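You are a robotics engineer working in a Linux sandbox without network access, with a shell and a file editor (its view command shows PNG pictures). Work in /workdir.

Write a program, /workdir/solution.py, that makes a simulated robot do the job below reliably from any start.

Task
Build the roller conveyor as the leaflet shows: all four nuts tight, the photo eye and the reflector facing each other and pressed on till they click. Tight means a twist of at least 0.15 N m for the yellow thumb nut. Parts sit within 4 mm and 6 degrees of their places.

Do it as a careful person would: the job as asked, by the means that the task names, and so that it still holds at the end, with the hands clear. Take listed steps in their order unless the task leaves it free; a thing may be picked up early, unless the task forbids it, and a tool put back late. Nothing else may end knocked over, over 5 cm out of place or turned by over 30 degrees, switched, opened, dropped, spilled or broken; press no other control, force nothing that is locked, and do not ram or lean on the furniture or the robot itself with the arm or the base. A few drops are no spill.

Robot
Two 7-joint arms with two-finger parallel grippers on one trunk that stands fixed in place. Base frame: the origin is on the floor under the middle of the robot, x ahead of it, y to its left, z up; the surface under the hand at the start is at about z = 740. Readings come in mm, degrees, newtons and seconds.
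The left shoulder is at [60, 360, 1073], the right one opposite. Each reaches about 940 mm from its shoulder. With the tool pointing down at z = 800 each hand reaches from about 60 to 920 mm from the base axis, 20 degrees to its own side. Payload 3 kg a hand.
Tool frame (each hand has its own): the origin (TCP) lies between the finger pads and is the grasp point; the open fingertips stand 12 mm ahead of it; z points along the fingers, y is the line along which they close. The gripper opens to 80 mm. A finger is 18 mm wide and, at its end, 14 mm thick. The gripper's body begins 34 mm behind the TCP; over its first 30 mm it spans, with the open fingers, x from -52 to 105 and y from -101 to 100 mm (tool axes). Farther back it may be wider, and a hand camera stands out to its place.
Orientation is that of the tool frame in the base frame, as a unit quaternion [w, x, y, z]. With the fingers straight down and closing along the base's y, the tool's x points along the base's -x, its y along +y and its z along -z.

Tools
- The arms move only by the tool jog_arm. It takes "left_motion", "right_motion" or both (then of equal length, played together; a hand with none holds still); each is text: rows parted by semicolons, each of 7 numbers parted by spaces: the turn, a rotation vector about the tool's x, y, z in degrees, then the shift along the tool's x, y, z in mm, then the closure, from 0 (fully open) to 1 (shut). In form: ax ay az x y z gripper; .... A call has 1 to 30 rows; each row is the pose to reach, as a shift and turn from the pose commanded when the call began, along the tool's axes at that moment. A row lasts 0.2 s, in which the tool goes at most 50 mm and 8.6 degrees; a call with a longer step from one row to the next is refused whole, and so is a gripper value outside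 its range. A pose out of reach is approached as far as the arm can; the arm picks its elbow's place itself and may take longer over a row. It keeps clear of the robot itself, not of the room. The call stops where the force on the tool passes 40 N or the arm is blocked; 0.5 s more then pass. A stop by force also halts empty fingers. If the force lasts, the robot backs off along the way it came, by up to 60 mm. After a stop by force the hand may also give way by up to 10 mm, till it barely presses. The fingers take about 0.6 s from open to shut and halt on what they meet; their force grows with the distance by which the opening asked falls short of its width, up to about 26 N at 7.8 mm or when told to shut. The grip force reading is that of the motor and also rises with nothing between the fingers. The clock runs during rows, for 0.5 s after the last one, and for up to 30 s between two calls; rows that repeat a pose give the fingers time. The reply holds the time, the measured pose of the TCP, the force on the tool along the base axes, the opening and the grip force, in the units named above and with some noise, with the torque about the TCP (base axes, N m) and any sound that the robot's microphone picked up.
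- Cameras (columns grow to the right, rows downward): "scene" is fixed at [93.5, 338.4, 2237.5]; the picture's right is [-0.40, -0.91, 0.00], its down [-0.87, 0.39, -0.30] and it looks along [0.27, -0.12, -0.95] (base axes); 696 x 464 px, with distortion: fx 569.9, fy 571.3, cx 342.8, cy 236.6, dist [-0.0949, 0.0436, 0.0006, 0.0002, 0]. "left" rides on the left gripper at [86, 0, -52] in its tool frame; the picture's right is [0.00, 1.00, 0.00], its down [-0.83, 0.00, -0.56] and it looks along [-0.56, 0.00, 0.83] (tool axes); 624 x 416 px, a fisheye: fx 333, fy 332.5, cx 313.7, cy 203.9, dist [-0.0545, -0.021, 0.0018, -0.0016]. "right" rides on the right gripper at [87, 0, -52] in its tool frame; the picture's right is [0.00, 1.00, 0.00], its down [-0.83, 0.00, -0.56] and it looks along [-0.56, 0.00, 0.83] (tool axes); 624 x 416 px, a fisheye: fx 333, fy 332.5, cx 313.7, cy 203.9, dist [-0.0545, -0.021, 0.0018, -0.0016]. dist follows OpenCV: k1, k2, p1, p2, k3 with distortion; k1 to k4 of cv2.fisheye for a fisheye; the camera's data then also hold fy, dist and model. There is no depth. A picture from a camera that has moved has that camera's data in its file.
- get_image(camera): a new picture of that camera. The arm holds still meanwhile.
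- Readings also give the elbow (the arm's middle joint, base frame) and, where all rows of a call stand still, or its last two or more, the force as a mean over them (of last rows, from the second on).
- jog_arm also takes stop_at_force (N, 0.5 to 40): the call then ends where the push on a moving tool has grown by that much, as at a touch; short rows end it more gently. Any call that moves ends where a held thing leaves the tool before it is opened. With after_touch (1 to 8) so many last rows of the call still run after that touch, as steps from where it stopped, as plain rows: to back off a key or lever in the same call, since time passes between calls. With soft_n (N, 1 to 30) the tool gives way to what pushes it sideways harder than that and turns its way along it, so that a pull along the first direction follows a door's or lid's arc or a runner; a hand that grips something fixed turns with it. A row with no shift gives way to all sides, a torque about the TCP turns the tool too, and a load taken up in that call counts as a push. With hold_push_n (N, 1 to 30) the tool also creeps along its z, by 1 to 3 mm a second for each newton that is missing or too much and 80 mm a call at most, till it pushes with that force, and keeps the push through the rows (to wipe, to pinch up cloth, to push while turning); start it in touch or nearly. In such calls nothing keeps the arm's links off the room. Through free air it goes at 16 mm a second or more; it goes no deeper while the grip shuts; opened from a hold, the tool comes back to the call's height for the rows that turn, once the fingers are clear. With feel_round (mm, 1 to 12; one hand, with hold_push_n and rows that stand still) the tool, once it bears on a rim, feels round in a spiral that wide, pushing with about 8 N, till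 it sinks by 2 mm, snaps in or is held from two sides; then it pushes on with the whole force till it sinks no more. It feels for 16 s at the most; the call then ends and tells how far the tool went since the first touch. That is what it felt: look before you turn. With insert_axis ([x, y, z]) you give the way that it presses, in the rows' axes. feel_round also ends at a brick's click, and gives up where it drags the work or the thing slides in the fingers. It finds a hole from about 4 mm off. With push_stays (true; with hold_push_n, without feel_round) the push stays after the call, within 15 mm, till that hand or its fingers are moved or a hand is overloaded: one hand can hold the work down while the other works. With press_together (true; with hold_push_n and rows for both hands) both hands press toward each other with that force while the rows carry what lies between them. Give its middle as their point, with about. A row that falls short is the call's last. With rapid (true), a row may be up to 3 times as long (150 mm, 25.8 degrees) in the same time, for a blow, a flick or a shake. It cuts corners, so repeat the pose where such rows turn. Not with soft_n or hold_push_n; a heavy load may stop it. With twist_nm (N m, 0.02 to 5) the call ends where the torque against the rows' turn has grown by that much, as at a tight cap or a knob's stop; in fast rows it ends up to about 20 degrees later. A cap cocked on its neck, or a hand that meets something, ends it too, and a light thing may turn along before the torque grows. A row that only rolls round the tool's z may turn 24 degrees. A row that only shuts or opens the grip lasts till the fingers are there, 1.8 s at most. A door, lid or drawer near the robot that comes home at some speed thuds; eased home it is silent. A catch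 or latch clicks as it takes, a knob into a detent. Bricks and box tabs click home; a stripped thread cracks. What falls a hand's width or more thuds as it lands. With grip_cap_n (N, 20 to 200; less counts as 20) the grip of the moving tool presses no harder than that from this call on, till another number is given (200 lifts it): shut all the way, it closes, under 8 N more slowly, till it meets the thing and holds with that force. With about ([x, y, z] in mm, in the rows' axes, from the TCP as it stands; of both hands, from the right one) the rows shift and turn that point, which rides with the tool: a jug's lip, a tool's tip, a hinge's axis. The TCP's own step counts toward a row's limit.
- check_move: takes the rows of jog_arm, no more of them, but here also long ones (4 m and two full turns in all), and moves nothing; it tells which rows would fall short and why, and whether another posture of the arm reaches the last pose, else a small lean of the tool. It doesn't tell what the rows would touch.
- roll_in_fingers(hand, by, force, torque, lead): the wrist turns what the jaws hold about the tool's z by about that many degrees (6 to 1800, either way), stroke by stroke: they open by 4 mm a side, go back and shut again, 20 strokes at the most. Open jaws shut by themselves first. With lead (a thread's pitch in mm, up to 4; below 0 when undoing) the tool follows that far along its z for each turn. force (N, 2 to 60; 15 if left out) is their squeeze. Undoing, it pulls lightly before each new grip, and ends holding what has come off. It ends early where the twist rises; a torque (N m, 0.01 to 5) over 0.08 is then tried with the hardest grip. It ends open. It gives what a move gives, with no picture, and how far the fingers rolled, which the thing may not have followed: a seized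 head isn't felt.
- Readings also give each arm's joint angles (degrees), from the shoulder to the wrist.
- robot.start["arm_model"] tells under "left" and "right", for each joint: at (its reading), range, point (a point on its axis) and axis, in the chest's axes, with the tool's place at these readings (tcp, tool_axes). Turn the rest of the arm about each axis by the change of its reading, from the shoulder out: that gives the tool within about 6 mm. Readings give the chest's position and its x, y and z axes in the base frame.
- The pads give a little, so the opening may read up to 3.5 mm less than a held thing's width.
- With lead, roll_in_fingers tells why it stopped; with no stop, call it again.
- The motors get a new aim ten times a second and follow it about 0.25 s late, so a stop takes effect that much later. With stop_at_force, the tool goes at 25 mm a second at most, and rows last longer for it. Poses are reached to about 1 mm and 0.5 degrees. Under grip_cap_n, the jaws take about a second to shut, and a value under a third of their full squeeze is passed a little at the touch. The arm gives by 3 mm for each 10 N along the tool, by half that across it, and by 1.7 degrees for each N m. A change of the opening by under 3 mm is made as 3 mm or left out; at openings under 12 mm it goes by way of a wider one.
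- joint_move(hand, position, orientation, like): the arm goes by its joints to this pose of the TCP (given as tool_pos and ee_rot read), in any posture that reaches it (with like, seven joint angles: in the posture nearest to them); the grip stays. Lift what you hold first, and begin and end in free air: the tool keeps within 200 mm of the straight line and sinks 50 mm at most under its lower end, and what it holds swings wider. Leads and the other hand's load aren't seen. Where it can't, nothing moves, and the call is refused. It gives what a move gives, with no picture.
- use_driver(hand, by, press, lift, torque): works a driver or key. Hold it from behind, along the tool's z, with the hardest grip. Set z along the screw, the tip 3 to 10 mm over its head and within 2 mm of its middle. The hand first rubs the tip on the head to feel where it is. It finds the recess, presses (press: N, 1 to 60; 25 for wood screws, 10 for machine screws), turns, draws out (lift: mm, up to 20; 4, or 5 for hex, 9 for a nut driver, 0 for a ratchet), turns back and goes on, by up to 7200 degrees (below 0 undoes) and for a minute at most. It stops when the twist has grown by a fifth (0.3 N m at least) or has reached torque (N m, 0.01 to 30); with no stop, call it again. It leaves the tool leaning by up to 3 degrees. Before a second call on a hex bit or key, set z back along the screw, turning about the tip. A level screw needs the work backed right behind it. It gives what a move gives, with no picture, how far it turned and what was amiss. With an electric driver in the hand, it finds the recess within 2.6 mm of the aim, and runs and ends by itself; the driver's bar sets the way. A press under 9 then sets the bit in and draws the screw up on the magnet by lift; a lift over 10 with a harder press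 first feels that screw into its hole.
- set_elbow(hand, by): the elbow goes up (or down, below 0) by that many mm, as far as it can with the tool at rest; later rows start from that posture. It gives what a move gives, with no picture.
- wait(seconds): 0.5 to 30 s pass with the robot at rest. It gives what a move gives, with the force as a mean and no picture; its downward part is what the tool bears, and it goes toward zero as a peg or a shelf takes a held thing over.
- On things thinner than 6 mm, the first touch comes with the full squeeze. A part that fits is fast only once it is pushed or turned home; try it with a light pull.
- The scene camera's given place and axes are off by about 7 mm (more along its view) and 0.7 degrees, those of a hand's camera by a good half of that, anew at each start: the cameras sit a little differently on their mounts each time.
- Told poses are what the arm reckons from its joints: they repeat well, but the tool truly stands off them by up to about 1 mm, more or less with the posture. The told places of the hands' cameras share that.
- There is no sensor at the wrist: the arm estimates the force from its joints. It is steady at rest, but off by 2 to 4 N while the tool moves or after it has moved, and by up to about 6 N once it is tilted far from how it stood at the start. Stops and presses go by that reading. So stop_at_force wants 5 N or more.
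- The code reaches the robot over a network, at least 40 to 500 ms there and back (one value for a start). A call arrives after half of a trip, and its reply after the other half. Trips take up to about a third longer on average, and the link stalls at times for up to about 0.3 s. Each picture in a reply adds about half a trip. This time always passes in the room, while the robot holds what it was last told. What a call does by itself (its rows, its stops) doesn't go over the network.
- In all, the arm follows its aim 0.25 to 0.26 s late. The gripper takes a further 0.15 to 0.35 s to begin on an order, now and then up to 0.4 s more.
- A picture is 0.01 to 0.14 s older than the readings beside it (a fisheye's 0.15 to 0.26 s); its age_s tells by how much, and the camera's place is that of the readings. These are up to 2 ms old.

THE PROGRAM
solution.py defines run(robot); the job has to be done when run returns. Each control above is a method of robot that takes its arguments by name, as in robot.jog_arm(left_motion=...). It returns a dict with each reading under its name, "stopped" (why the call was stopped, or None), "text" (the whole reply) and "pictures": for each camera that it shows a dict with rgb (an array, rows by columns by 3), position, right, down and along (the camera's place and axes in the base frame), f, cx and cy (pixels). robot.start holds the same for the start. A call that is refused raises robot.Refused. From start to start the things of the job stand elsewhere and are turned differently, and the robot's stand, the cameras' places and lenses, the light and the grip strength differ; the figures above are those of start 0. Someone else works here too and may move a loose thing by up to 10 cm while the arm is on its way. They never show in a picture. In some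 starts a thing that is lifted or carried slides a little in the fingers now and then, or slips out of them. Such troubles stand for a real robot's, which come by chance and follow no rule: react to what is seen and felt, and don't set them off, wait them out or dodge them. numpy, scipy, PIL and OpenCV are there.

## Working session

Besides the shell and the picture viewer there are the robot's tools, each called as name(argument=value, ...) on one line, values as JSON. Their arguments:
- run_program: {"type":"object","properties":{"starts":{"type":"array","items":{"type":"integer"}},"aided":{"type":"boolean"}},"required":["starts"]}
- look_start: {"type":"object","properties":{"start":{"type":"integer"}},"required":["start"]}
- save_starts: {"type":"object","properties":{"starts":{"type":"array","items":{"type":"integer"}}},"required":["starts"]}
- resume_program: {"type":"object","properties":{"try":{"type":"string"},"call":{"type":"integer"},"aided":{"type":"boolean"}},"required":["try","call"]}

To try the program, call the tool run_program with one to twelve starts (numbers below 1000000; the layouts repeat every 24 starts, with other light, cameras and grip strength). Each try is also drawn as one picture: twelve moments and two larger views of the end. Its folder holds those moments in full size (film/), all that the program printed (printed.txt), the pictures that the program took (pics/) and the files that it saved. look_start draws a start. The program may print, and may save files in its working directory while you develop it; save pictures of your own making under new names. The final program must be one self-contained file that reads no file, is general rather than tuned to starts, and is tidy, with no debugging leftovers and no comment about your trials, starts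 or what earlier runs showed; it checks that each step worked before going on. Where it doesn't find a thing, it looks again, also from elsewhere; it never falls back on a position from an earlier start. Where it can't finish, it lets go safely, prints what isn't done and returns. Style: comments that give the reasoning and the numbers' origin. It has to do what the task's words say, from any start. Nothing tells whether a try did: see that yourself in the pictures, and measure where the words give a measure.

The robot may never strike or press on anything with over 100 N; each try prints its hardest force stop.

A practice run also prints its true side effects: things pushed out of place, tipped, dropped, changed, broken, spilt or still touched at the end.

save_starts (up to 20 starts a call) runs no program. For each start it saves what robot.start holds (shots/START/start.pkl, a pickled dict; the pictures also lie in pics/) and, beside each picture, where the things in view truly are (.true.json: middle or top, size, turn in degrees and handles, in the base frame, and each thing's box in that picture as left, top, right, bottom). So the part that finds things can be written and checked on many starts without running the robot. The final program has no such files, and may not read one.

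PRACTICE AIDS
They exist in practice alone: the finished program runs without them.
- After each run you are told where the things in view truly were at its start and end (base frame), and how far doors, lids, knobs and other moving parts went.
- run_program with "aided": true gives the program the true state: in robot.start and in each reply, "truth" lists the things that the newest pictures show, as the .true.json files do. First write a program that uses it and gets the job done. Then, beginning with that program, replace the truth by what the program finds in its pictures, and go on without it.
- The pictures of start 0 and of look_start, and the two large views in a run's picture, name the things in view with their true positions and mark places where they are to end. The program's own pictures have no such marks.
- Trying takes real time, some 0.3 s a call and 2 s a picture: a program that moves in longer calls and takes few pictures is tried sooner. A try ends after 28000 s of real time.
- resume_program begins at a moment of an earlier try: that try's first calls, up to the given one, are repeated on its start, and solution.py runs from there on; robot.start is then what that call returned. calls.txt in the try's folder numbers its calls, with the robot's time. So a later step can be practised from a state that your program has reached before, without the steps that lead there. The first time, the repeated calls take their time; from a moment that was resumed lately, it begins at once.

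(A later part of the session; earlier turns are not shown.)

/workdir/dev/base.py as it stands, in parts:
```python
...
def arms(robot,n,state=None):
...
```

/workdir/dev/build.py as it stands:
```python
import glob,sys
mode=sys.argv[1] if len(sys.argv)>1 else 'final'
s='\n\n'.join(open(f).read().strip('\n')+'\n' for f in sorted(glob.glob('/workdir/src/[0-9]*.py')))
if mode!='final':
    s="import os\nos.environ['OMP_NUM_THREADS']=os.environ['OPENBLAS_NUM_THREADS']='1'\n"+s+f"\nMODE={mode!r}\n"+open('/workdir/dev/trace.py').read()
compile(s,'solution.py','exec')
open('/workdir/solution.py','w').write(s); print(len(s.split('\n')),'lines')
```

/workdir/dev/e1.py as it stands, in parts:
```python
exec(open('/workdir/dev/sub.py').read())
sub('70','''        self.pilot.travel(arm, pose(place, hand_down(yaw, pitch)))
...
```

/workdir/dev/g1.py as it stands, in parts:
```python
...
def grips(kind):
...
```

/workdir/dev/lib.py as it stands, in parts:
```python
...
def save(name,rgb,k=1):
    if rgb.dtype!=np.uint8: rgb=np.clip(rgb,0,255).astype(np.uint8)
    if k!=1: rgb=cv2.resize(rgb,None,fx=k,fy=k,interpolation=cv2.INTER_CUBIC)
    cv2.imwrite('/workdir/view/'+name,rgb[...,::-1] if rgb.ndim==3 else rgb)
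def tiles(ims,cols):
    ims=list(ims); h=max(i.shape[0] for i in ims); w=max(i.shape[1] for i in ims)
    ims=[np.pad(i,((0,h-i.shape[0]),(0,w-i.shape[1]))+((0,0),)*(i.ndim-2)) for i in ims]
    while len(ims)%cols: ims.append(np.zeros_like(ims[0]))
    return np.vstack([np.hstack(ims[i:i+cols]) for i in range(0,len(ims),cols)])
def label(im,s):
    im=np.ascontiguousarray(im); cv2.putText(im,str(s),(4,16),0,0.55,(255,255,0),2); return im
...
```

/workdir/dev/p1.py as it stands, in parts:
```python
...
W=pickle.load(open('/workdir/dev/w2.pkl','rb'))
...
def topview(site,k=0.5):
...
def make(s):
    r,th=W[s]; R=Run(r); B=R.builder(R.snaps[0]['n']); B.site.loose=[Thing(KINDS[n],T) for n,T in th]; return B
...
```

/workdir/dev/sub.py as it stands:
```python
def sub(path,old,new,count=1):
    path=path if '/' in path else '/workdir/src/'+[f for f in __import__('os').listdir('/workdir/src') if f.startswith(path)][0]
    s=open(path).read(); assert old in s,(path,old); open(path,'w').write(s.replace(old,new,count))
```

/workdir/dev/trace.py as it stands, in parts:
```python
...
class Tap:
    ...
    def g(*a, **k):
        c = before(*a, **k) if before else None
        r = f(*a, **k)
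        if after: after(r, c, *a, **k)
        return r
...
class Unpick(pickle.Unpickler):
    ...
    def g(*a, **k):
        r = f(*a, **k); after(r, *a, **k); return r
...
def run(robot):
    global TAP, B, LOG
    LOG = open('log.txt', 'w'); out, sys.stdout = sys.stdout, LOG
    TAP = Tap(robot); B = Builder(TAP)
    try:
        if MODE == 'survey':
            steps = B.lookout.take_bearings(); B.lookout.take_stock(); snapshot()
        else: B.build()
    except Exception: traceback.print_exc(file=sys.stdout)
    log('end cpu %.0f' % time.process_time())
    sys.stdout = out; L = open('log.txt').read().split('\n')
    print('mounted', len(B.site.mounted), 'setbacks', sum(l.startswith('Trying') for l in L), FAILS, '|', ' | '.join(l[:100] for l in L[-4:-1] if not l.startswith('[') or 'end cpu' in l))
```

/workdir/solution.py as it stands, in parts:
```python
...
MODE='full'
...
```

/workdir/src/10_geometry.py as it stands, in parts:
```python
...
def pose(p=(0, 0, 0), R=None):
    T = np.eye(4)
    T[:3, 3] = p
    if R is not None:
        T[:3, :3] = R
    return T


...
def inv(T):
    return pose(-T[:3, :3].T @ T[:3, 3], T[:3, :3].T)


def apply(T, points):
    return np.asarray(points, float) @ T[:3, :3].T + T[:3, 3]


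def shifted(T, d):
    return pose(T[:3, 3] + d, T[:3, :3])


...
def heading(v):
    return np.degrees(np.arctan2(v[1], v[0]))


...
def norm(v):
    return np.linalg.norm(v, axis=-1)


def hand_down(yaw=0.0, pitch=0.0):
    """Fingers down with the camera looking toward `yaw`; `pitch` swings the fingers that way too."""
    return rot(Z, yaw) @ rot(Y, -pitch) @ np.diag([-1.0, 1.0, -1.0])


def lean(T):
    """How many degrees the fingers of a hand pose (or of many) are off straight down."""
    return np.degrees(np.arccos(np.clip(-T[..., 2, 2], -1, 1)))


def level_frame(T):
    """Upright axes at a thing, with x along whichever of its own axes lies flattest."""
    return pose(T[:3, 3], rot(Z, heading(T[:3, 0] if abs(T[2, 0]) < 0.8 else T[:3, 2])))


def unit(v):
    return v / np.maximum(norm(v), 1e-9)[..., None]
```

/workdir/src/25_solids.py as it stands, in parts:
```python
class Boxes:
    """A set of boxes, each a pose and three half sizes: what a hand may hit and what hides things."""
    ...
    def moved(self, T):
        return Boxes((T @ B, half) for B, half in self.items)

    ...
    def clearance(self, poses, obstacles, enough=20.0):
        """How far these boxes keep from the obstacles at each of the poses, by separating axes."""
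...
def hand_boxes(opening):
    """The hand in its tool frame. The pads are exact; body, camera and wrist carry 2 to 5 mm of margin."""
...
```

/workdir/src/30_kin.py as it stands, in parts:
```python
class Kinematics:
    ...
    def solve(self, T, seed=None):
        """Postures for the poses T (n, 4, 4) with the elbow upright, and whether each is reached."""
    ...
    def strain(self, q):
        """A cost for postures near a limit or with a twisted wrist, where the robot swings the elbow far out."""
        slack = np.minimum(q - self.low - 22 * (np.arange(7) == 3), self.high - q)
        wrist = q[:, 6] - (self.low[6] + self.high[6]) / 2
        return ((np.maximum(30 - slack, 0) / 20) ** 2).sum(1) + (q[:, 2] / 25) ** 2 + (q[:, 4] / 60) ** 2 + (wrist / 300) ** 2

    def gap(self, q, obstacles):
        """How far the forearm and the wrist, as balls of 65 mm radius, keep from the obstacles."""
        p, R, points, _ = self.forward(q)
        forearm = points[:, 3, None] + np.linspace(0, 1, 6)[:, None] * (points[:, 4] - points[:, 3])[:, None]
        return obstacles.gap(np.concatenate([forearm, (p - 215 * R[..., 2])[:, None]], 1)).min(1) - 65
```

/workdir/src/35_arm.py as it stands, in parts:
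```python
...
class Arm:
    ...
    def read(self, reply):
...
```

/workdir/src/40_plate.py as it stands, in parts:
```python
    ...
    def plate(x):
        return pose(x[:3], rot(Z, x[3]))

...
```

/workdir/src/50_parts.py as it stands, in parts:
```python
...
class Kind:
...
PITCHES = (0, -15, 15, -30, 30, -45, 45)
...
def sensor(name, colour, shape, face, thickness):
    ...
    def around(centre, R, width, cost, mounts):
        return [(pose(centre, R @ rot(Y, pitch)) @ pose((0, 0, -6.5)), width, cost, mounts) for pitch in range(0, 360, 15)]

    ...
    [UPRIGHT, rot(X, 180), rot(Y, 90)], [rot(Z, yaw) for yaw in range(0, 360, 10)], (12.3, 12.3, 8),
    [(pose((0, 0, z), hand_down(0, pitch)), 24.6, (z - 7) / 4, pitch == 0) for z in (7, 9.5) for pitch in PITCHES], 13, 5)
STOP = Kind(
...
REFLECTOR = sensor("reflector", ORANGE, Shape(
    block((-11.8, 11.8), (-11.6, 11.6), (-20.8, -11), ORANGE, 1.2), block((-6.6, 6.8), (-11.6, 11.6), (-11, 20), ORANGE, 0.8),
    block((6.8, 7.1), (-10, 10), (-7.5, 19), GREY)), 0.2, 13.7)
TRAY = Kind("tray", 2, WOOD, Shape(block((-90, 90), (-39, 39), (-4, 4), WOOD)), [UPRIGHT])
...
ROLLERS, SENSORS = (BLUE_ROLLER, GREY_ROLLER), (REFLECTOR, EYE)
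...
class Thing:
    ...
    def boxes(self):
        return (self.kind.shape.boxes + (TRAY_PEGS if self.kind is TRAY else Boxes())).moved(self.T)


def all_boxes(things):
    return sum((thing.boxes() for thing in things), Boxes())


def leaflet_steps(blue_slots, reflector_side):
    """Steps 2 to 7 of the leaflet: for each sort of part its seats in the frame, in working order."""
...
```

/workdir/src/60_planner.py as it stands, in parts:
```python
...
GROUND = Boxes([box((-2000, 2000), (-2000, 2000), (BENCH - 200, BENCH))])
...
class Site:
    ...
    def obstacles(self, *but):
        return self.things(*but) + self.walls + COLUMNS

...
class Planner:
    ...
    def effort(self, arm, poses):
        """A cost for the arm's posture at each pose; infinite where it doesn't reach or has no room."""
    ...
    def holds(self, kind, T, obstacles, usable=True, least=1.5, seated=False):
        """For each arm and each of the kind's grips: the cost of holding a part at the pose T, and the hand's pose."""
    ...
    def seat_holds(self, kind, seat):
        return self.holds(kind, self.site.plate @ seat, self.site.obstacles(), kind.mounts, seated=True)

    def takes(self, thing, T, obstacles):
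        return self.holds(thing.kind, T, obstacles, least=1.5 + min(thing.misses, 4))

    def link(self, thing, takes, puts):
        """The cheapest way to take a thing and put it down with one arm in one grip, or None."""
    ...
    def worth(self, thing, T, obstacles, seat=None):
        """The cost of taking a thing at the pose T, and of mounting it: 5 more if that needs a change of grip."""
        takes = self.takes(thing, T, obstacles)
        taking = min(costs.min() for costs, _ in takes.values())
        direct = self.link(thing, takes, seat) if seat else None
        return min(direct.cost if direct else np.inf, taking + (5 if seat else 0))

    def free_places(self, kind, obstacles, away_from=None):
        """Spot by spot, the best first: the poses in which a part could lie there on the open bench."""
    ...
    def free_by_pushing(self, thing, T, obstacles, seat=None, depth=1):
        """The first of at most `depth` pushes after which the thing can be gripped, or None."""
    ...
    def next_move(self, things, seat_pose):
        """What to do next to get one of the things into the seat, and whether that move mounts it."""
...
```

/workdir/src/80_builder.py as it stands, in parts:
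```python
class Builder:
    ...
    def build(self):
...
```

```bash
cd /workdir; cat > dev/q.py <<'EOF'
exec(open('/workdir/dev/p1.py').read().split('#MAIN')[0])
for s in sorted(W):
    print(s,[(n[:3],T[2,:3].round(0).astype(int).tolist()) for n,T in W[s][1] if n in ('reflector','photo eye','end stop')],end='; ')
ims=[]
for s in (7,15,16,19):
    B=make(s); ims.append(label(topview(B.site,0.7)[60:400,150:700],s))
save('a.png',tiles(ims,2))
for s in (3,12):
    B=make(s); site=B.site; pl=B.planner; t=[t for t in site.loose if t.kind is REFLECTOR][0]
    steps=leaflet_steps([5,7],1)
    site.loose=[x for x in site.loose if x.kind in SENSORS+(TRAY,)]
    for kind,seats in steps[:5]: site.mounted+=[Thing(kind,site.plate@S) for S in seats]
    seat=pl.seat_holds(REFLECTOR,steps[5][1][0]); takes=pl.takes(t,t.T,site.obstacles(t))
    print('\n',s,site.plate[:3,3],t.T)
    for arm in B.arms: print(arm.side,'seat',[(k,round(c,1)) for k,c in enumerate(seat[arm][0]) if np.isfinite(c)],'\n take',[(k,round(c,1)) for k,c in enumerate(takes[arm][0]) if np.isfinite(c)])
EOF
python dev/q.py | sed 's/np.float64//g'
```

```text
0 [('end', [0, 0, 1]), ('ref', [0, 1, 0]), ('pho', [0, -1, 0])]; 1 [('end', [0, 0, 1]), ('ref', [0, 1, 0]), ('pho', [0, -1, 0])]; 2 [('end', [0, 0, 1]), ('ref', [0, 1, 0]), ('pho', [0, -1, 0])]; 3 [('end', [0, 0, 1]), ('ref', [0, -1, 0]), ('pho', [0, -1, 0])]; 4 [('end', [0, 0, 1]), ('ref', [0, 1, 0]), ('pho', [0, -1, 0])]; 5 [('end', [0, 0, 1]), ('ref', [0, 1, 0]), ('pho', [0, -1, 0])]; 6 [('end', [0, 0, 1]), ('ref', [0, 1, 0]), ('pho', [0, -1, 0])]; 7 [('end', [0, 0, 1]), ('ref', [0, 1, 0]), ('pho', [0, -1, 0])]; 8 [('end', [0, 0, 1]), ('ref', [0, 1, 0]), ('pho', [0, -1, 0])]; 9 [('end', [0, 0, 1]), ('ref', [0, 1, 0]), ('pho', [0, -1, 0])]; 12 [('end', [0, 0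, 1]), ('ref', [0, 1, 0]), ('pho', [0, -1, 0])]; 13 [('end', [0, 0, 1]), ('ref', [0, 1, 0]), ('pho', [0, -1, 0])]; 14 [('end', [0, 0, 1]), ('ref', [0, 1, 0]), ('pho', [0, -1, 0])]; 15 [('end', [0, 0, 1]), ('ref', [0, 1, 0]), ('pho', [0, -1, 0])]; 16 [('end', [0, 0, 1]), ('ref', [0, 1, 0]), ('pho', [0, -1, 0])]; 17 [('end', [0, 0, 1]), ('ref', [0, -1, 0]), ('pho', [0, -1, 0])]; 18 [('end', [0, 0, 1]), ('ref', [0, 1, 0]), ('pho', [0, -1, 0])]; 19 [('end', [0, 0, 1]), ('ref', [0, 1, 0]), ('pho', [0, -1, 0])]; 20 [('end', [0, 0, 1]), ('ref', [0, -1, 0]), ('pho', [0, -1, 0])]; 21 [('end', [0, 0, 1]), ('ref', [0, 1, 0]), ('pho', [0, -1, 0])]; 22 [('end', [0, 0, 1]), ('ref', [0, -1, 0]), ('pho', [0, -1, 0])]; 23 [('end', [0, 0, 1]), ('ref', [0, 1, 0]), ('pho', [0, -1, 0])]; 
 3 [514.55   4.92 751.3 ] [[  -0.86    0.      0.52  350.97]
 [  -0.52   -0.     -0.86 -187.98]
 [  -0.     -1.      0.    751.55]
 [   0.      0.      0.      1.  ]]
left seat [(9, (3.1)), (10, (1.2)), (11, (0.3)), (12, (0.0)), (13, (0.2)), (14, (0.6)), (15, (1.6)), (36, (0.1)), (37, (0.3)), (38, (1.4)), (39, (3.6)), (57, (3.3)), (58, (1.6)), (59, (0.7)), (60, (0.4)), (61, (0.6)), (62, (1.0)), (63, (1.9)), (84, (0.5)), (85, (0.7)), (86, (1.8)), (87, (3.9)), (88, (6.0)), (105, (12.6)), (106, (8.4)), (107, (5.5)), (108, (2.8)), (109, (1.3)), (110, (1.4)), (111, (3.1)), (130, (1.6)), (131, (0.3)), (132, (0.1)), (133, (0.2)), (134, (0.6)), (153, (12.8)), (154, (8.7)), (155, (5.9)), (156, (3.2)), (157, (1.7)), (158, (1.8)), (159, (3.3)), (178, (2.0)), (179, (0.7)), (180, (0.5)), (181, (0.6)), (182, (1.0))] 
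 take [(53, (0.7)), (163, (0.9)), (217, (0.9)), (218, (1.6))]
right seat [(9, (9.4)), (10, (6.9)), (11, (4.5)), (12, (2.2)), (13, (0.8)), (14, (1.4)), (15, (3.1)), (36, (0.1)), (37, (0.3)), (38, (1.8)), (39, (4.3)), (57, (9.6)), (58, (7.4)), (59, (4.9)), (60, (2.6)), (61, (1.2)), (62, (1.8)), (63, (3.4)), (64, (4.8)), (84, (0.5)), (85, (0.7)), (86, (2.1)), (87, (4.6)), (88, (6.7)), (105, (2.9)), (106, (1.3)), (107, (0.3)), (108, (0.0)), (109, (0.2)), (110, (0.6)), (111, (1.6)), (130, (2.0)), (131, (0.3)), (132, (0.1)), (133, (0.2)), (134, (0.5)), (152, (4.7)), (153, (3.2)), (154, (1.7)), (155, (0.7)), (156, (0.4)), (157, (0.6)), (158, (1.0)), (159, (1.8)), (178, (2.3)), (179, (0.7)), (180, (0.5)), (181, (0.6)), (182, (0.9))] 
 take [(53, (4.1)), (163, (2.5)), (216, (1.5)), (217, (0.9)), (218, (1.0))]

 12 [564.78 -44.47 751.3 ] [[  -0.87   -0.     -0.5   546.11]
 [  -0.5    -0.      0.87 -259.77]
 [  -0.      1.      0.    751.57]
 [   0.      0.      0.      1.  ]]
left seat [(9, (2.7)), (10, (1.0)), (11, (0.2)), (12, (0.1)), (36, (0.4)), (37, (0.3)), (38, (1.1)), (39, (2.9)), (57, (2.9)), (58, (1.4)), (59, (0.6)), (60, (0.4)), (61, (0.9)), (84, (0.6)), (85, (0.7)), (86, (1.4)), (87, (3.3)), (88, (5.5)), (108, (3.3)), (109, (1.8)), (110, (1.2)), (111, (2.8)), (130, (1.2)), (131, (0.3)), (132, (0.1)), (133, (0.2)), (155, (7.7)), (156, (3.7)), (157, (2.2)), (158, (1.6)), (159, (3.0)), (178, (1.6)), (179, (0.7)), (180, (0.5)), (181, (0.6))] 
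 take []
right seat [(9, (8.1)), (10, (5.7)), (11, (3.4)), (12, (2.1)), (36, (0.4)), (37, (0.3)), (38, (1.6)), (39, (4.6)), (57, (8.3)), (58, (6.1)), (59, (3.8)), (60, (2.4)), (61, (1.3)), (84, (0.7)), (85, (0.7)), (86, (2.0)), (87, (4.9)), (88, (7.3)), (108, (0.1)), (109, (0.2)), (110, (0.7)), (111, (1.7)), (130, (1.8)), (131, (0.3)), (132, (0.1)), (133, (0.2)), (155, (1.1)), (156, (0.4)), (157, (0.6)), (158, (1.0)), (159, (1.9)), (178, (2.1)), (179, (0.7)), (180, (0.5)), (181, (0.6)), (182, (0.9))] 
 take []
```

View /workdir/view/a.png

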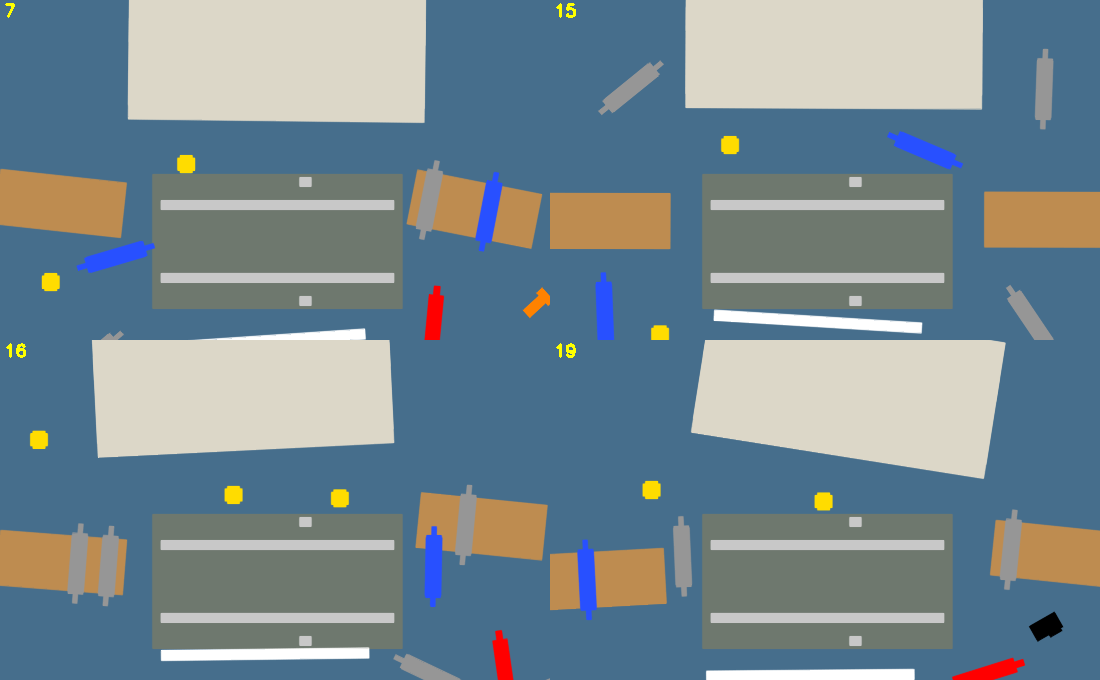

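```bash
cd /workdir; cat > dev/q.py <<'EOF'
exec(open('/workdir/dev/p1.py').read().split('#MAIN')[0])
for s in (3,12,0):
    B=make(s); site=B.site; pl=B.planner; t=[t for t in site.loose if t.kind is REFLECTOR][0]
    steps=leaflet_steps([5,7],1)
    site.loose=[x for x in site.loose if x.kind in SENSORS+(TRAY,)]
    for kind,seats in steps[:5]: site.mounted+=[Thing(kind,site.plate@S) for S in seats]
    seat=pl.seat_holds(REFLECTOR,steps[5][1][0]); ob=site.obstacles(t)
    poses=next(pl.free_places(REFLECTOR,ob)); print(s,poses[0][:3,3],len(poses))
    for T in poses[::3]:
        h=pl.holds(REFLECTOR,T,ob,least=5.0); l=pl.link(t,h,seat)
        print('  ',T[2,:3].round(),'%.0f'%heading(level_frame(T)[:3,0]),l and round(l.cost,1),[[k for k in np.flatnonzero(np.isfinite(h[a][0])).tolist() if k<192] for a in B.arms][0][:24])
EOF
python dev/q.py | sed 's/np.float64//g'
```

```text
3 [334.55   5.08 751.6 ] 36
   [-0.  1.  0.] 90 None [18, 67, 102, 103, 149, 150, 151]
   [-0.  1.  0.] 180 5.2 [17, 65, 66, 103, 104, 150, 151, 152]
   [-0.  1.  0.] -90 7.7 [17, 18, 65, 66, 67, 102, 103, 104, 150, 151, 152]
   [-0.  1.  0.] -0 None []
   [-0. -1.  0.] -90 None [6, 7, 53, 54, 55, 114, 163]
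   [-0. -1.  0.] -0 None [7, 8, 54, 55, 56, 113, 161, 162]
   [-0. -1.  0.] 90 None [6, 7, 8, 54, 55, 56, 113, 114, 161, 162, 163]
   [-0. -1.  0.] 180 None []
   [0. 0. 1.] -0 0.1 [13, 14, 34, 35, 36, 37, 38, 61, 62, 82, 83, 84, 85, 86, 106, 107, 132, 133, 134, 135, 154, 155, 180, 181]
   [0. 0. 1.] 90 0.1 [12, 13, 14, 15, 37, 38, 60, 61, 62, 63, 64, 85, 86, 106, 107, 108, 109, 110, 130, 131, 154, 155, 156, 157]
   [0. 0. 1.] 180 0.2 [10, 11, 36, 37, 38, 39, 58, 59, 84, 85, 86, 87, 88, 109, 110, 130, 131, 132, 133, 134, 157, 158, 178, 179]
   [0. 0. 1.] -90 0.1 [10, 11, 12, 13, 14, 34, 35, 58, 59, 60, 61, 62, 82, 83, 108, 109, 110, 111, 133, 134, 156, 157, 158, 159]
12 [384.78 -44.46 751.6 ] 36
   [-0.  1.  0.] 90 None [18, 67, 102, 103, 149, 150, 151]
   [-0.  1.  0.] 180 None [17, 65, 66, 103, 104, 150, 151, 152]
   [-0.  1.  0.] -90 None [17, 18, 65, 66, 67, 102, 103, 104, 150, 151, 152]
   [-0.  1.  0.] -0 None []
   [-0. -1.  0.] -90 None [6, 7, 53, 54, 55, 114, 163]
   [-0. -1.  0.] -0 None [7, 8, 54, 55, 56, 113, 161, 162]
   [-0. -1.  0.] 90 None [6, 7, 8, 54, 55, 56, 113, 114, 161, 162, 163]
   [-0. -1.  0.] 180 None []
   [0. 0. 1.] -0 0.1 [13, 14, 15, 34, 35, 36, 37, 38, 61, 62, 63, 82, 83, 84, 85, 86, 106, 107, 132, 133, 134, 135, 154, 155]
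   [0. 0. 1.] 90 0.2 [12, 13, 14, 15, 37, 38, 39, 60, 61, 62, 63, 64, 85, 86, 87, 106, 107, 108, 109, 110, 130, 131, 154, 155]
   [0. 0. 1.] 180 0.1 [10, 11, 36, 37, 38, 39, 58, 59, 84, 85, 86, 87, 88, 109, 110, 111, 130, 131, 132, 133, 134, 157, 158, 159]
   [0. 0. 1.] -90 0.2 [10, 11, 12, 13, 14, 34, 35, 58, 59, 60, 61, 62, 82, 83, 108, 109, 110, 111, 133, 134, 135, 156, 157, 158]
0 [385.5   55.35 751.6 ] 36
   [-0.  1.  0.] 90 None [18, 67, 102, 103, 149, 150, 151]
   [-0.  1.  0.] -180 5.1 [17, 65, 66, 103, 104, 150, 151, 152]
   [-0.  1.  0.] -90 7.1 [17, 18, 65, 66, 67, 102, 103, 104, 150, 151, 152]
   [-0.  1.  0.] 0 None []
   [-0. -1.  0.] -90 None [6, 7, 53, 54, 55, 114, 163]
   [-0. -1.  0.] 0 7.6 [7, 8, 54, 55, 56, 113, 161, 162]
   [-0. -1.  0.] 90 7.8 [6, 7, 8, 54, 55, 56, 113, 114, 161, 162, 163]
   [-0. -1.  0.] -180 None []
   [0. 0. 1.] 0 0.1 [13, 14, 15, 34, 35, 36, 37, 38, 61, 62, 63, 64, 82, 83, 84, 85, 86, 106, 107, 132, 133, 134, 135, 154]
   [0. 0. 1.] 90 0.1 [12, 13, 14, 15, 37, 38, 39, 60, 61, 62, 63, 64, 85, 86, 87, 88, 106, 107, 108, 109, 110, 130, 131, 154]
   [0. 0. 1.] -180 0.2 [10, 11, 36, 37, 38, 39, 58, 59, 84, 85, 86, 87, 88, 109, 110, 111, 130, 131, 132, 133, 134, 157, 158, 159]
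   [0. 0. 1.] -90 0.1 [10, 11, 12, 13, 14, 34, 35, 58, 59, 60, 61, 62, 82, 83, 108, 109, 110, 111, 133, 134, 135, 156, 157, 158]
```

```bash
cd /workdir; cat > dev/q2.py <<'EOF'
exec(open('/workdir/dev/sub.py').read())
sub('50',"pose((0, 0, -6.5))","pose((0, 0, -9))")
EOF
python dev/q2.py; cat > dev/q.py <<'EOF'
exec(open('/workdir/dev/p1.py').read().split('#MAIN')[0])
for s in sorted(W):
    B=make(s); site=B.site; pl=B.planner
    steps=leaflet_steps([5,7],1)
    site.loose=[x for x in site.loose if x.kind in SENSORS+(TRAY,)]
    for kind,seats in steps[:5]: site.mounted+=[Thing(kind,site.plate@S) for S in seats]
    out=[]; t0=time.time()
    for kind,seats in steps[5:]:
        t=[t for t in site.loose if t.kind is kind][0]
        for k in range(4):
            m,fin=pl.next_move([t],seats[0])
            if not m: out.append('FAIL'); break
            out.append('%s%s%.1f'%('M' if fin else 'P' if isinstance(m,Push) else 'A',m.arm.side[0],m.cost)+('' if isinstance(m,Push) else '/%.0f'%lean(m.take)))
            if fin: break
            t.T=m.target if isinstance(m,Carry) else shifted(t.T,m.stroke-3*unit(m.stroke))
        site.loose.remove(t); site.mounted.append(Thing(kind,site.plate@seats[0])); out.append('|')
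    print(s,'%.0fs'%(time.time()-t0),*out,flush=True)
EOF
OMP_NUM_THREADS=1 python dev/q.py
```

```text
0 0s Mr4.5/45 | Mr5.5/45 |
1 3s Mr4.8/30 | Mr7.5/45 |
2 2s Mr4.6/30 | Ar4.6/15 Mr4.1/45 |
3 3s Al5.6/15 Ml4.5/45 | FAIL |
4 1s Ar4.3/0 Mr4.3/45 | Mr5.2/45 |
5 4s Mr5.1/30 | Ar8.5/15 Mr5.3/45 |
6 3s Ar4.3/0 Mr3.7/45 | Ar5.9/0 Mr4.8/45 |
7 6s Ar5.0/0 Mr4.3/45 | Mr9.0/45 |
8 1s Ar4.1/0 Mr4.0/45 | Mr4.9/45 |
9 1s Mr4.9/30 | Ar4.8/0 Mr4.8/45 |
12 20s Pr8.8 FAIL | Ar6.2/0 Mr5.6/45 |
13 1s Ar4.2/0 Mr3.4/45 | Mr5.0/45 |
14 0s Mr6.8/45 | Mr5.0/45 |
15 3s Mr3.9/45 | Ar5.1/15 Mr4.1/45 |
16 0s Mr3.6/45 | Mr4.3/45 |
17 7s Al8.1/30 Ml4.1/45 | Pr8.7 Ar4.9/0 Mr4.8/45 |
18 0s Mr4.5/45 | Mr5.1/45 |
19 1s Ar4.0/0 Mr3.4/45 | Mr5.2/45 |
20 3s Ar4.7/0 Ml3.9/45 | Mr6.5/45 |
21 1s Ar4.2/0 Mr3.6/45 | Mr4.1/45 |
22 3s Ar5.1/0 Ml4.0/45 | Mr4.4/45 |
23 2s Pr7.5 Ar4.4/0 Mr3.7/45 | Mr4.9/45 |
```

```bash
cd /workdir; cat > dev/q.py <<'EOF'
exec(open('/workdir/dev/p1.py').read().split('#MAIN')[0])
for s,ki in ((12,5),(3,6),(7,6)):
    B=make(s); site=B.site; pl=B.planner
    steps=leaflet_steps([5,7],1)
    site.loose=[x for x in site.loose if x.kind in SENSORS+(TRAY,)]
    for kind,seats in steps[:ki]: site.mounted+=[Thing(kind,site.plate@S) for S in seats]
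    kind,(S,)=steps[ki]; T=site.plate@S; print(s,site.plate[:3,3],'leaflet',apply(inv(site.plate),apply(site.tall.items[0][0],[(0,210,-148),(0,-210,-148)])))
    for k in (9,57,105,153,152):
        H=T@kind.grips[k]; hand=hand_boxes(kind.widths[k]+2)
        print(k,H[:3,2],'room %.1f tall %.1f own %.1f'%(hand.clearance(H[None],site.obstacles(),30.)[0],hand.clearance(H[None],site.tall,30.)[0],hand.clearance(H[None],kind.shape.boxes.moved(T),30.)[0]),end=' ')
        for arm in B.arms:
            q,r=arm.kin.solve(H[None]); print(arm.side[0],r[0],q[0].round(),'gap %.0f'%arm.kin.gap(q,site.around(arm,360))[0],'%.1f'%arm.kin.strain(q)[0],end=' ')
        print()
print(B.arms[1].kin.low,B.arms[1].kin.high)
EOF
OMP_NUM_THREADS=1 python dev/q.py
```

```text
12 [564.78 -44.47 751.3 ] leaflet [[ 184.72  297.27  -11.61]
 [ 107.06 -115.48  -11.53]]
9 [-0.   -0.71 -0.71] room 2.7 tall 2.7 own 1.0 l True [  30.   44.    3.   93.   69.   38. -114.] gap 114 1.4 r True [ 72.  68. -55.  77.  12.  78. 115.] gap 114 6.8 
57 [-0.   -0.71 -0.71] room 4.8 tall 4.8 own 1.0 l True [  30.   43.    3.   94.   69.   38. -113.] gap 117 1.4 r True [ 72.  67. -55.  77.  11.  78. 115.] gap 117 6.8 
105 [ 0.    0.71 -0.71] room -13.0 tall -13.0 own 1.0 l False [ 67.  95. -93.  32.  56. 107. 115.] gap 20 20.0 r True [  15.   34.    2.  109.   68.   46. -127.] gap 88 1.4 
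153 [ 0.    0.71 -0.71] room -10.9 tall -10.9 own 1.0 l False [ 67.  95. -94.  32.  58. 107. 115.] gap 20 20.5 r True [  15.   34.    2.  109.   67.   46. -126.] gap 90 1.3 
152 [ 0.    0.87 -0.5 ] room -19.6 tall -19.6 own 1.0 l False [  62.   95. -105.   32.   58.  118.  115.] gap 73 24.0 r True [  11.   37.    2.  108.   80.   58. -138.] gap 92 1.9 
3 [514.55   4.92 751.3 ] leaflet [[ 122.17  112.73  -11.54]
 [ 151.3  -306.26  -11.61]]
9 [ 0.    0.71 -0.71] room 3.4 tall 30.0 own 1.0 l True [  56.   39.   -1.   96.  -23.   85. -204.] gap 2 2.0 r True [  34.   14.    1.  142.   97.   36. -144.] gap 240 2.7 
57 [ 0.    0.71 -0.71] room 4.4 tall 30.0 own 1.0 l True [  56.   39.   -1.   96.  -23.   85. -204.] gap 2 2.0 r True [  34.   13.    1.  142.   97.   36. -144.] gap 238 2.7 
105 [-0.   -0.71 -0.71] room 5.9 tall 30.0 own 1.0 l True [  42.   19.    1.  134.  101.   32. -141.] gap 238 2.9 r True [113.  68. -70. 110.  29.  79. 115.] gap 122 10.0 
153 [-0.   -0.71 -0.71] room 5.9 tall 30.0 own 1.0 l True [  42.   18.    1.  134.  100.   32. -140.] gap 240 2.9 r True [113.  68. -70. 110.  29.  79. 115.] gap 122 10.1 
152 [-0.   -0.87 -0.5 ] room 5.9 tall 30.0 own 1.0 l True [  36.   20.    1.  136.  111.   48. -155.] gap 220 3.6 r True [111.  79. -71. 100.  24.  92. 115.] gap 86 10.4 
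7 [515.17   4.62 751.3 ] leaflet [[ 176.7   211.8   -11.58]
 [ 171.82 -208.17  -11.57]]
9 [ 0.    0.71 -0.71] room 3.4 tall 30.0 own 1.0 l True [  56.   40.   -1.   95.  -23.   85. -204.] gap 1 2.0 r True [  34.   14.    1.  142.   97.   36. -144.] gap 242 2.7 
57 [ 0.    0.71 -0.71] room 4.4 tall 30.0 own 1.0 l True [  56.   39.   -1.   95.  -23.   85. -204.] gap 1 2.0 r True [  34.   13.    1.  142.   97.   36. -144.] gap 240 2.7 
105 [-0.   -0.71 -0.71] room 5.9 tall 30.0 own 1.0 l True [  42.   19.    1.  134.  101.   32. -140.] gap 265 2.9 r True [112.  68. -70. 110.  29.  79. 115.] gap 122 10.0 
153 [-0.   -0.71 -0.71] room 5.9 tall 30.0 own 1.0 l True [  42.   18.    1.  134.  100.   32. -140.] gap 265 2.9 r True [113.  68. -70. 110.  29.  79. 115.] gap 122 10.1 
152 [-0.   -0.87 -0.5 ] room 5.9 tall 30.0 own 1.0 l True [  36.   20.    1.  136.  111.   48. -154.] gap 265 3.6 r True [111.  79. -71. 100.  24.  92. 115.] gap 86 10.4 
[-164.  -99. -164.    6. -164.  -33. -209.] [164.  99. 164. 174. 164. 179. 119.]
```

```bash
cd /workdir; cat > dev/q2.py <<'EOF'
exec(open('/workdir/dev/sub.py').read())
sub('50',"for z in (7, 9.5) for pitch in PITCHES], 13, 5)","for z in (7, 9.5) for pitch in PITCHES + (-10, 10, -20, 20, -25, 25)], 13, 5)")
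EOF
python dev/q2.py; cat > dev/q.py <<'EOF'
exec(open('/workdir/dev/p1.py').read().split('#MAIN')[0])
for s in (7,15,16,19):
    B=make(s); site=B.site; pl=B.planner
    steps=leaflet_steps([5,7],1)
    lane=[t for t in site.loose if t.kind is not TRAY and 96<apply(inv(site.plate),t.T[:3,3])[0]<190 and abs(apply(inv(site.plate),t.T[:3,3])[1])<200]
    print(s,'leaflet',apply(inv(site.plate),apply(site.tall.items[0][0],[(0,210,-148),(0,-210,-148)]))[:,:2].ravel())
    for t in lane:
        out=[]
        for ki in (0,2,3):
            ob=site.obstacles(t)+all_boxes(Thing(kind,site.plate@S) for kind,seats in steps[:ki] for S in seats)
            p=pl.free_by_pushing(t,t.T,ob)
            out.append('grip %.1f push %s'%(pl.worth(t,t.T,ob),p and round(p.cost,1)))
        print('  ',t.kind.name,apply(inv(site.plate),t.T[:3,3]).round(),*out,sep=' | ')
EOF
OMP_NUM_THREADS=1 python dev/q.py
```

```text
7 leaflet [ 176.7   211.8   171.82 -208.17]
   | thumb nut | [110. 130.  -3.] | grip inf push None | grip inf push None | grip inf push None
15 leaflet [ 193.01  201.01  190.86 -218.99]
   | thumb nut | [138. 139.  -4.] | grip 2.3 push 3.1 | grip 2.3 push 3.1 | grip 2.3 push None
   | blue roller | [ 130. -140.   -0.] | grip inf push None | grip inf push None | grip inf push None
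16 leaflet [ 179.42  254.67  199.9  -164.83]
   | thumb nut | [119. -89.  -4.] | grip inf push None | grip inf push None | grip inf push None
   | thumb nut | [124.  63.  -3.] | grip inf push 3.6 | grip inf push 3.6 | grip inf push None
19 leaflet [ 214.8   192.8   149.15 -222.04]
   | thumb nut | [114.   6.  -3.] | grip inf push None | grip inf push None | grip inf push None
```

```bash
cd /workdir; cat > dev/q.py <<'EOF'
exec(open('/workdir/dev/p1.py').read().split('#MAIN')[0])
for s,p in ((7,(110,130)),(16,(119,-89)),(16,(124,63)),(19,(114,6))):
    B=make(s); site=B.site; pl=B.planner
    t=min(site.loose,key=lambda t:norm(apply(inv(site.plate),t.T[:3,3])[:2]-p))
    hand=hand_boxes(30.6); res=[]
    for z in (7,9.5,12):
        P=[(y,pi) for y in range(0,360,5) for pi in np.arange(-45,46,2.5)]
        H=np.array([pose(t.T[:3,3]+z*Z,site.plate[:3,:3]@hand_down(y,pi)) for y,pi in P])
        c=hand.clearance(H,site.obstacles(t)+GROUND,10.); k=np.argsort(-c)[:1]
        for i in k:
            per=[Boxes([b]).clearance(H[i][None],site.obstacles(t),30.)[0] for b in hand.items]
            print(s,p,z,P[i],'%.1f'%c[i],np.round(per,0),[pl.effort(a,H[i][None])[0].round(1) for a in B.arms])
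EOF
OMP_NUM_THREADS=1 python dev/q.py | sed 's/np.float64//g'
```

```text
7 (110, 130) 7 (0, (-30.0)) -0.0 [30. 25.  6.  1.  9.  1. 17. 23.  1. 17. 23.] [(inf), (inf)]
7 (110, 130) 9.5 (0, (-30.0)) 1.1 [30. 26.  7.  4. 10.  1. 19. 25.  1. 19. 25.] [(inf), (inf)]
7 (110, 130) 12 (0, (-30.0)) 2.4 [30. 28.  8.  6. 11.  2. 21. 27.  2. 21. 27.] [(inf), (inf)]
16 (119, -89) 7 (340, (-15.0)) 0.9 [17. 11. 27.  3. 30.  2. 13. 18. 17. 20. 24.] [(inf), (0.1)]
16 (119, -89) 9.5 (345, (-15.0)) 3.2 [24. 18. 28.  3. 30.  4. 16. 22. 16. 20. 26.] [(inf), (0.1)]
16 (119, -89) 12 (0, (-27.5)) 5.0 [22. 21. 21.  6. 27. 10. 25. 30. 10. 21. 24.] [(inf), (inf)]
16 (124, 63) 7 (0, (-12.5)) 1.2 [17. 10. 20.  1. 30. 17. 19. 22. 17. 19. 22.] [(inf), (inf)]
16 (124, 63) 9.5 (0, (-12.5)) 3.7 [17. 10. 21.  4. 30. 17. 19. 24. 17. 19. 24.] [(inf), (inf)]
16 (124, 63) 12 (0, (-12.5)) 6.2 [17. 10. 22.  6. 30. 17. 21. 27. 17. 21. 27.] [(inf), (inf)]
19 (114, 6) 7 (0, (-15.0)) 0.9 [ 9.  3. 21.  2. 30.  7. 14. 16.  7. 15. 21.] [(inf), (inf)]
19 (114, 6) 9.5 (5, (-15.0)) 3.4 [12.  7. 21.  4. 30.  8. 18. 19.  4. 16. 22.] [(inf), (inf)]
19 (114, 6) 12 (0, (-17.5)) 5.7 [11.  6. 21. 10. 30.  7. 15. 17.  7. 20. 26.] [(inf), (inf)]
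```

```bash
cd /workdir; cat > dev/q.py <<'EOF'
exec(open('/workdir/dev/p1.py').read().split('#MAIN')[0])
B=make(19); k=B.arms[1].kin
for e in (6,10,20,32,45):
    T=k.poses(np.array([[0,60,0,e,0,60,0.]]))[0]; print(e,norm(T[:3,3]-207*T[:3,2]-k.shoulder).round(),end='; ')
print()
for s,p in ((7,(110,130)),(16,(119,-89)),(16,(124,63)),(19,(114,6))):
    B=make(s); site=B.site; pl=B.planner
    t=min(site.loose,key=lambda t:norm(apply(inv(site.plate),t.T[:3,3])[:2]-p))
    hand=hand_boxes(30.6); res=[]
    for z in (9.5,12,15):
        P=[(y,pi) for y in range(0,360,5) for pi in np.arange(-45,46,2.5)]
        H=np.array([pose(t.T[:3,3]+z*Z,site.plate[:3,:3]@hand_down(y,pi)) for y,pi in P])
        c=hand.clearance(H,site.obstacles(t)+GROUND,10.); ok=np.flatnonzero(c>1.0); out=[]
        for a in B.arms:
            if not len(ok): continue
            q,r=a.kin.solve(H[ok]); g=a.kin.gap(q,site.around(a,360)); d=norm(H[ok,:3,3]-207*H[ok,:3,2]-a.kin.shoulder); i=np.argmin(d)
            out.append(f'{a.side[0]} n{len(ok)} reach{r.sum()} gapok{(r&(g>10)).sum()} nearest {P[ok[i]]} c{c[ok[i]]:.1f} d{d[i]:.0f} e{q[i,3]:.0f} g{g[i]:.0f}')
        print(s,p,z,*out,sep=' | ')
EOF
OMP_NUM_THREADS=1 python dev/q.py | sed 's/np.float64//g'
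```

```text
6 787.0; 10 792.0; 20 801.0; 32 804.0; 45 797.0; 
7 | (110, 130) | 9.5 | l n1 reach1 gapok0 nearest (0, (-30.0)) c1.1 d719 e83 g-7 | r n1 reach0 gapok0 nearest (0, (-30.0)) c1.1 d843 e32 g28
7 | (110, 130) | 12 | l n5 reach5 gapok0 nearest (0, (-27.5)) c2.0 d711 e86 g4 | r n5 reach0 gapok0 nearest (0, (-27.5)) c2.0 d836 e32 g32
7 | (110, 130) | 15 | l n18 reach18 gapok3 nearest (5, (-25.0)) c1.1 d699 e90 g15 | r n18 reach0 gapok0 nearest (345, (-27.5)) c1.3 d819 e32 g23
16 | (119, -89) | 9.5 | l n32 reach0 gapok0 nearest (345, (-12.5)) c2.1 d884 e32 g137 | r n32 reach12 gapok12 nearest (340, (-12.5)) c2.1 d754 e71 g71
16 | (119, -89) | 12 | l n48 reach0 gapok0 nearest (345, (-10.0)) c1.6 d875 e32 g139 | r n48 reach20 gapok19 nearest (340, (-10.0)) c1.6 d746 e74 g81
16 | (119, -89) | 15 | l n65 reach0 gapok0 nearest (345, (-7.5)) c1.8 d867 e32 g142 | r n65 reach36 gapok36 nearest (335, (-7.5)) c1.4 d737 e78 g91
16 | (124, 63) | 9.5 | l n61 reach9 gapok9 nearest (25, (-12.5)) c3.4 d797 e47 g60 | r n61 reach0 gapok0 nearest (355, (-12.5)) c1.3 d821 e32 g76
16 | (124, 63) | 12 | l n69 reach15 gapok15 nearest (25, (-10.0)) c2.7 d790 e52 g70 | r n69 reach0 gapok0 nearest (0, (-10.0)) c3.0 d815 e32 g78
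16 | (124, 63) | 15 | l n77 reach22 gapok22 nearest (25, (-7.5)) c2.6 d784 e56 g80 | r n77 reach2 gapok2 nearest (0, (-7.5)) c2.8 d807 e32 g78
19 | (114, 6) | 9.5 | l n26 reach0 gapok0 nearest (10, (-12.5)) c1.3 d866 e32 g124 | r n26 reach0 gapok0 nearest (5, (-12.5)) c1.5 d838 e32 g96
19 | (114, 6) | 12 | l n35 reach0 gapok0 nearest (5, (-10.0)) c1.1 d860 e32 g128 | r n35 reach0 gapok0 nearest (5, (-10.0)) c1.1 d830 e32 g98
19 | (114, 6) | 15 | l n59 reach0 gapok0 nearest (15, (-7.5)) c1.0 d849 e32 g129 | r n59 reach0 gapok0 nearest (10, (-7.5)) c1.3 d821 e32 g101
```

```bash
cd /workdir; cat > dev/q.py <<'EOF'
exec(open('/workdir/dev/p1.py').read().split('#MAIN')[0])
for s in sorted(W):
    B=make(s); site=B.site
    P=apply(site.plate,[(x,y,-5) for x in range(-220,-105,10) for y in (-70,-40,-10)])
    print(s,site.plate[:2,3].round(),all_boxes(site.loose).gap(P).min().round(),end='; ')
EOF
OMP_NUM_THREADS=1 python dev/q.py; cat > dev/q2.py <<'EOF'
exec(open('/workdir/dev/sub.py').read())
sub('/workdir/dev/trace.py',"        else: B.build()","        elif MODE == 'full': B.build()\n        else: experiment(B)")
sub('/workdir/dev/build.py',"compile(s,","if mode.endswith('.py'): s+='\\n'+open(mode).read()\ncompile(s,")
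EOF
python dev/q2.py
```

```text
0 [565.  55.] -6.0; 1 [615.   5.] -7.0; 2 [666.   5.] -7.0; 3 [515.   5.] -5.0; 4 [515.   5.] -7.0; 5 [515.   5.] -6.0; 6 [564.  55.] -6.0; 7 [515.   5.] -6.0; 8 [565.  54.] -5.0; 9 [615.  55.] -6.0; 12 [565. -44.] -7.0; 13 [665.   6.] -6.0; 14 [614.  54.] -7.0; 15 [666.   5.] -7.0; 16 [614. -45.] -7.0; 17 [615.   5.] -7.0; 18 [714. -45.] -6.0; 19 [665. -44.] -4.0; 20 [565. -45.] -7.0; 21 [615. -45.] -7.0; 22 [615.   5.] -6.0; 23 [565.  54.] -6.0; 
```

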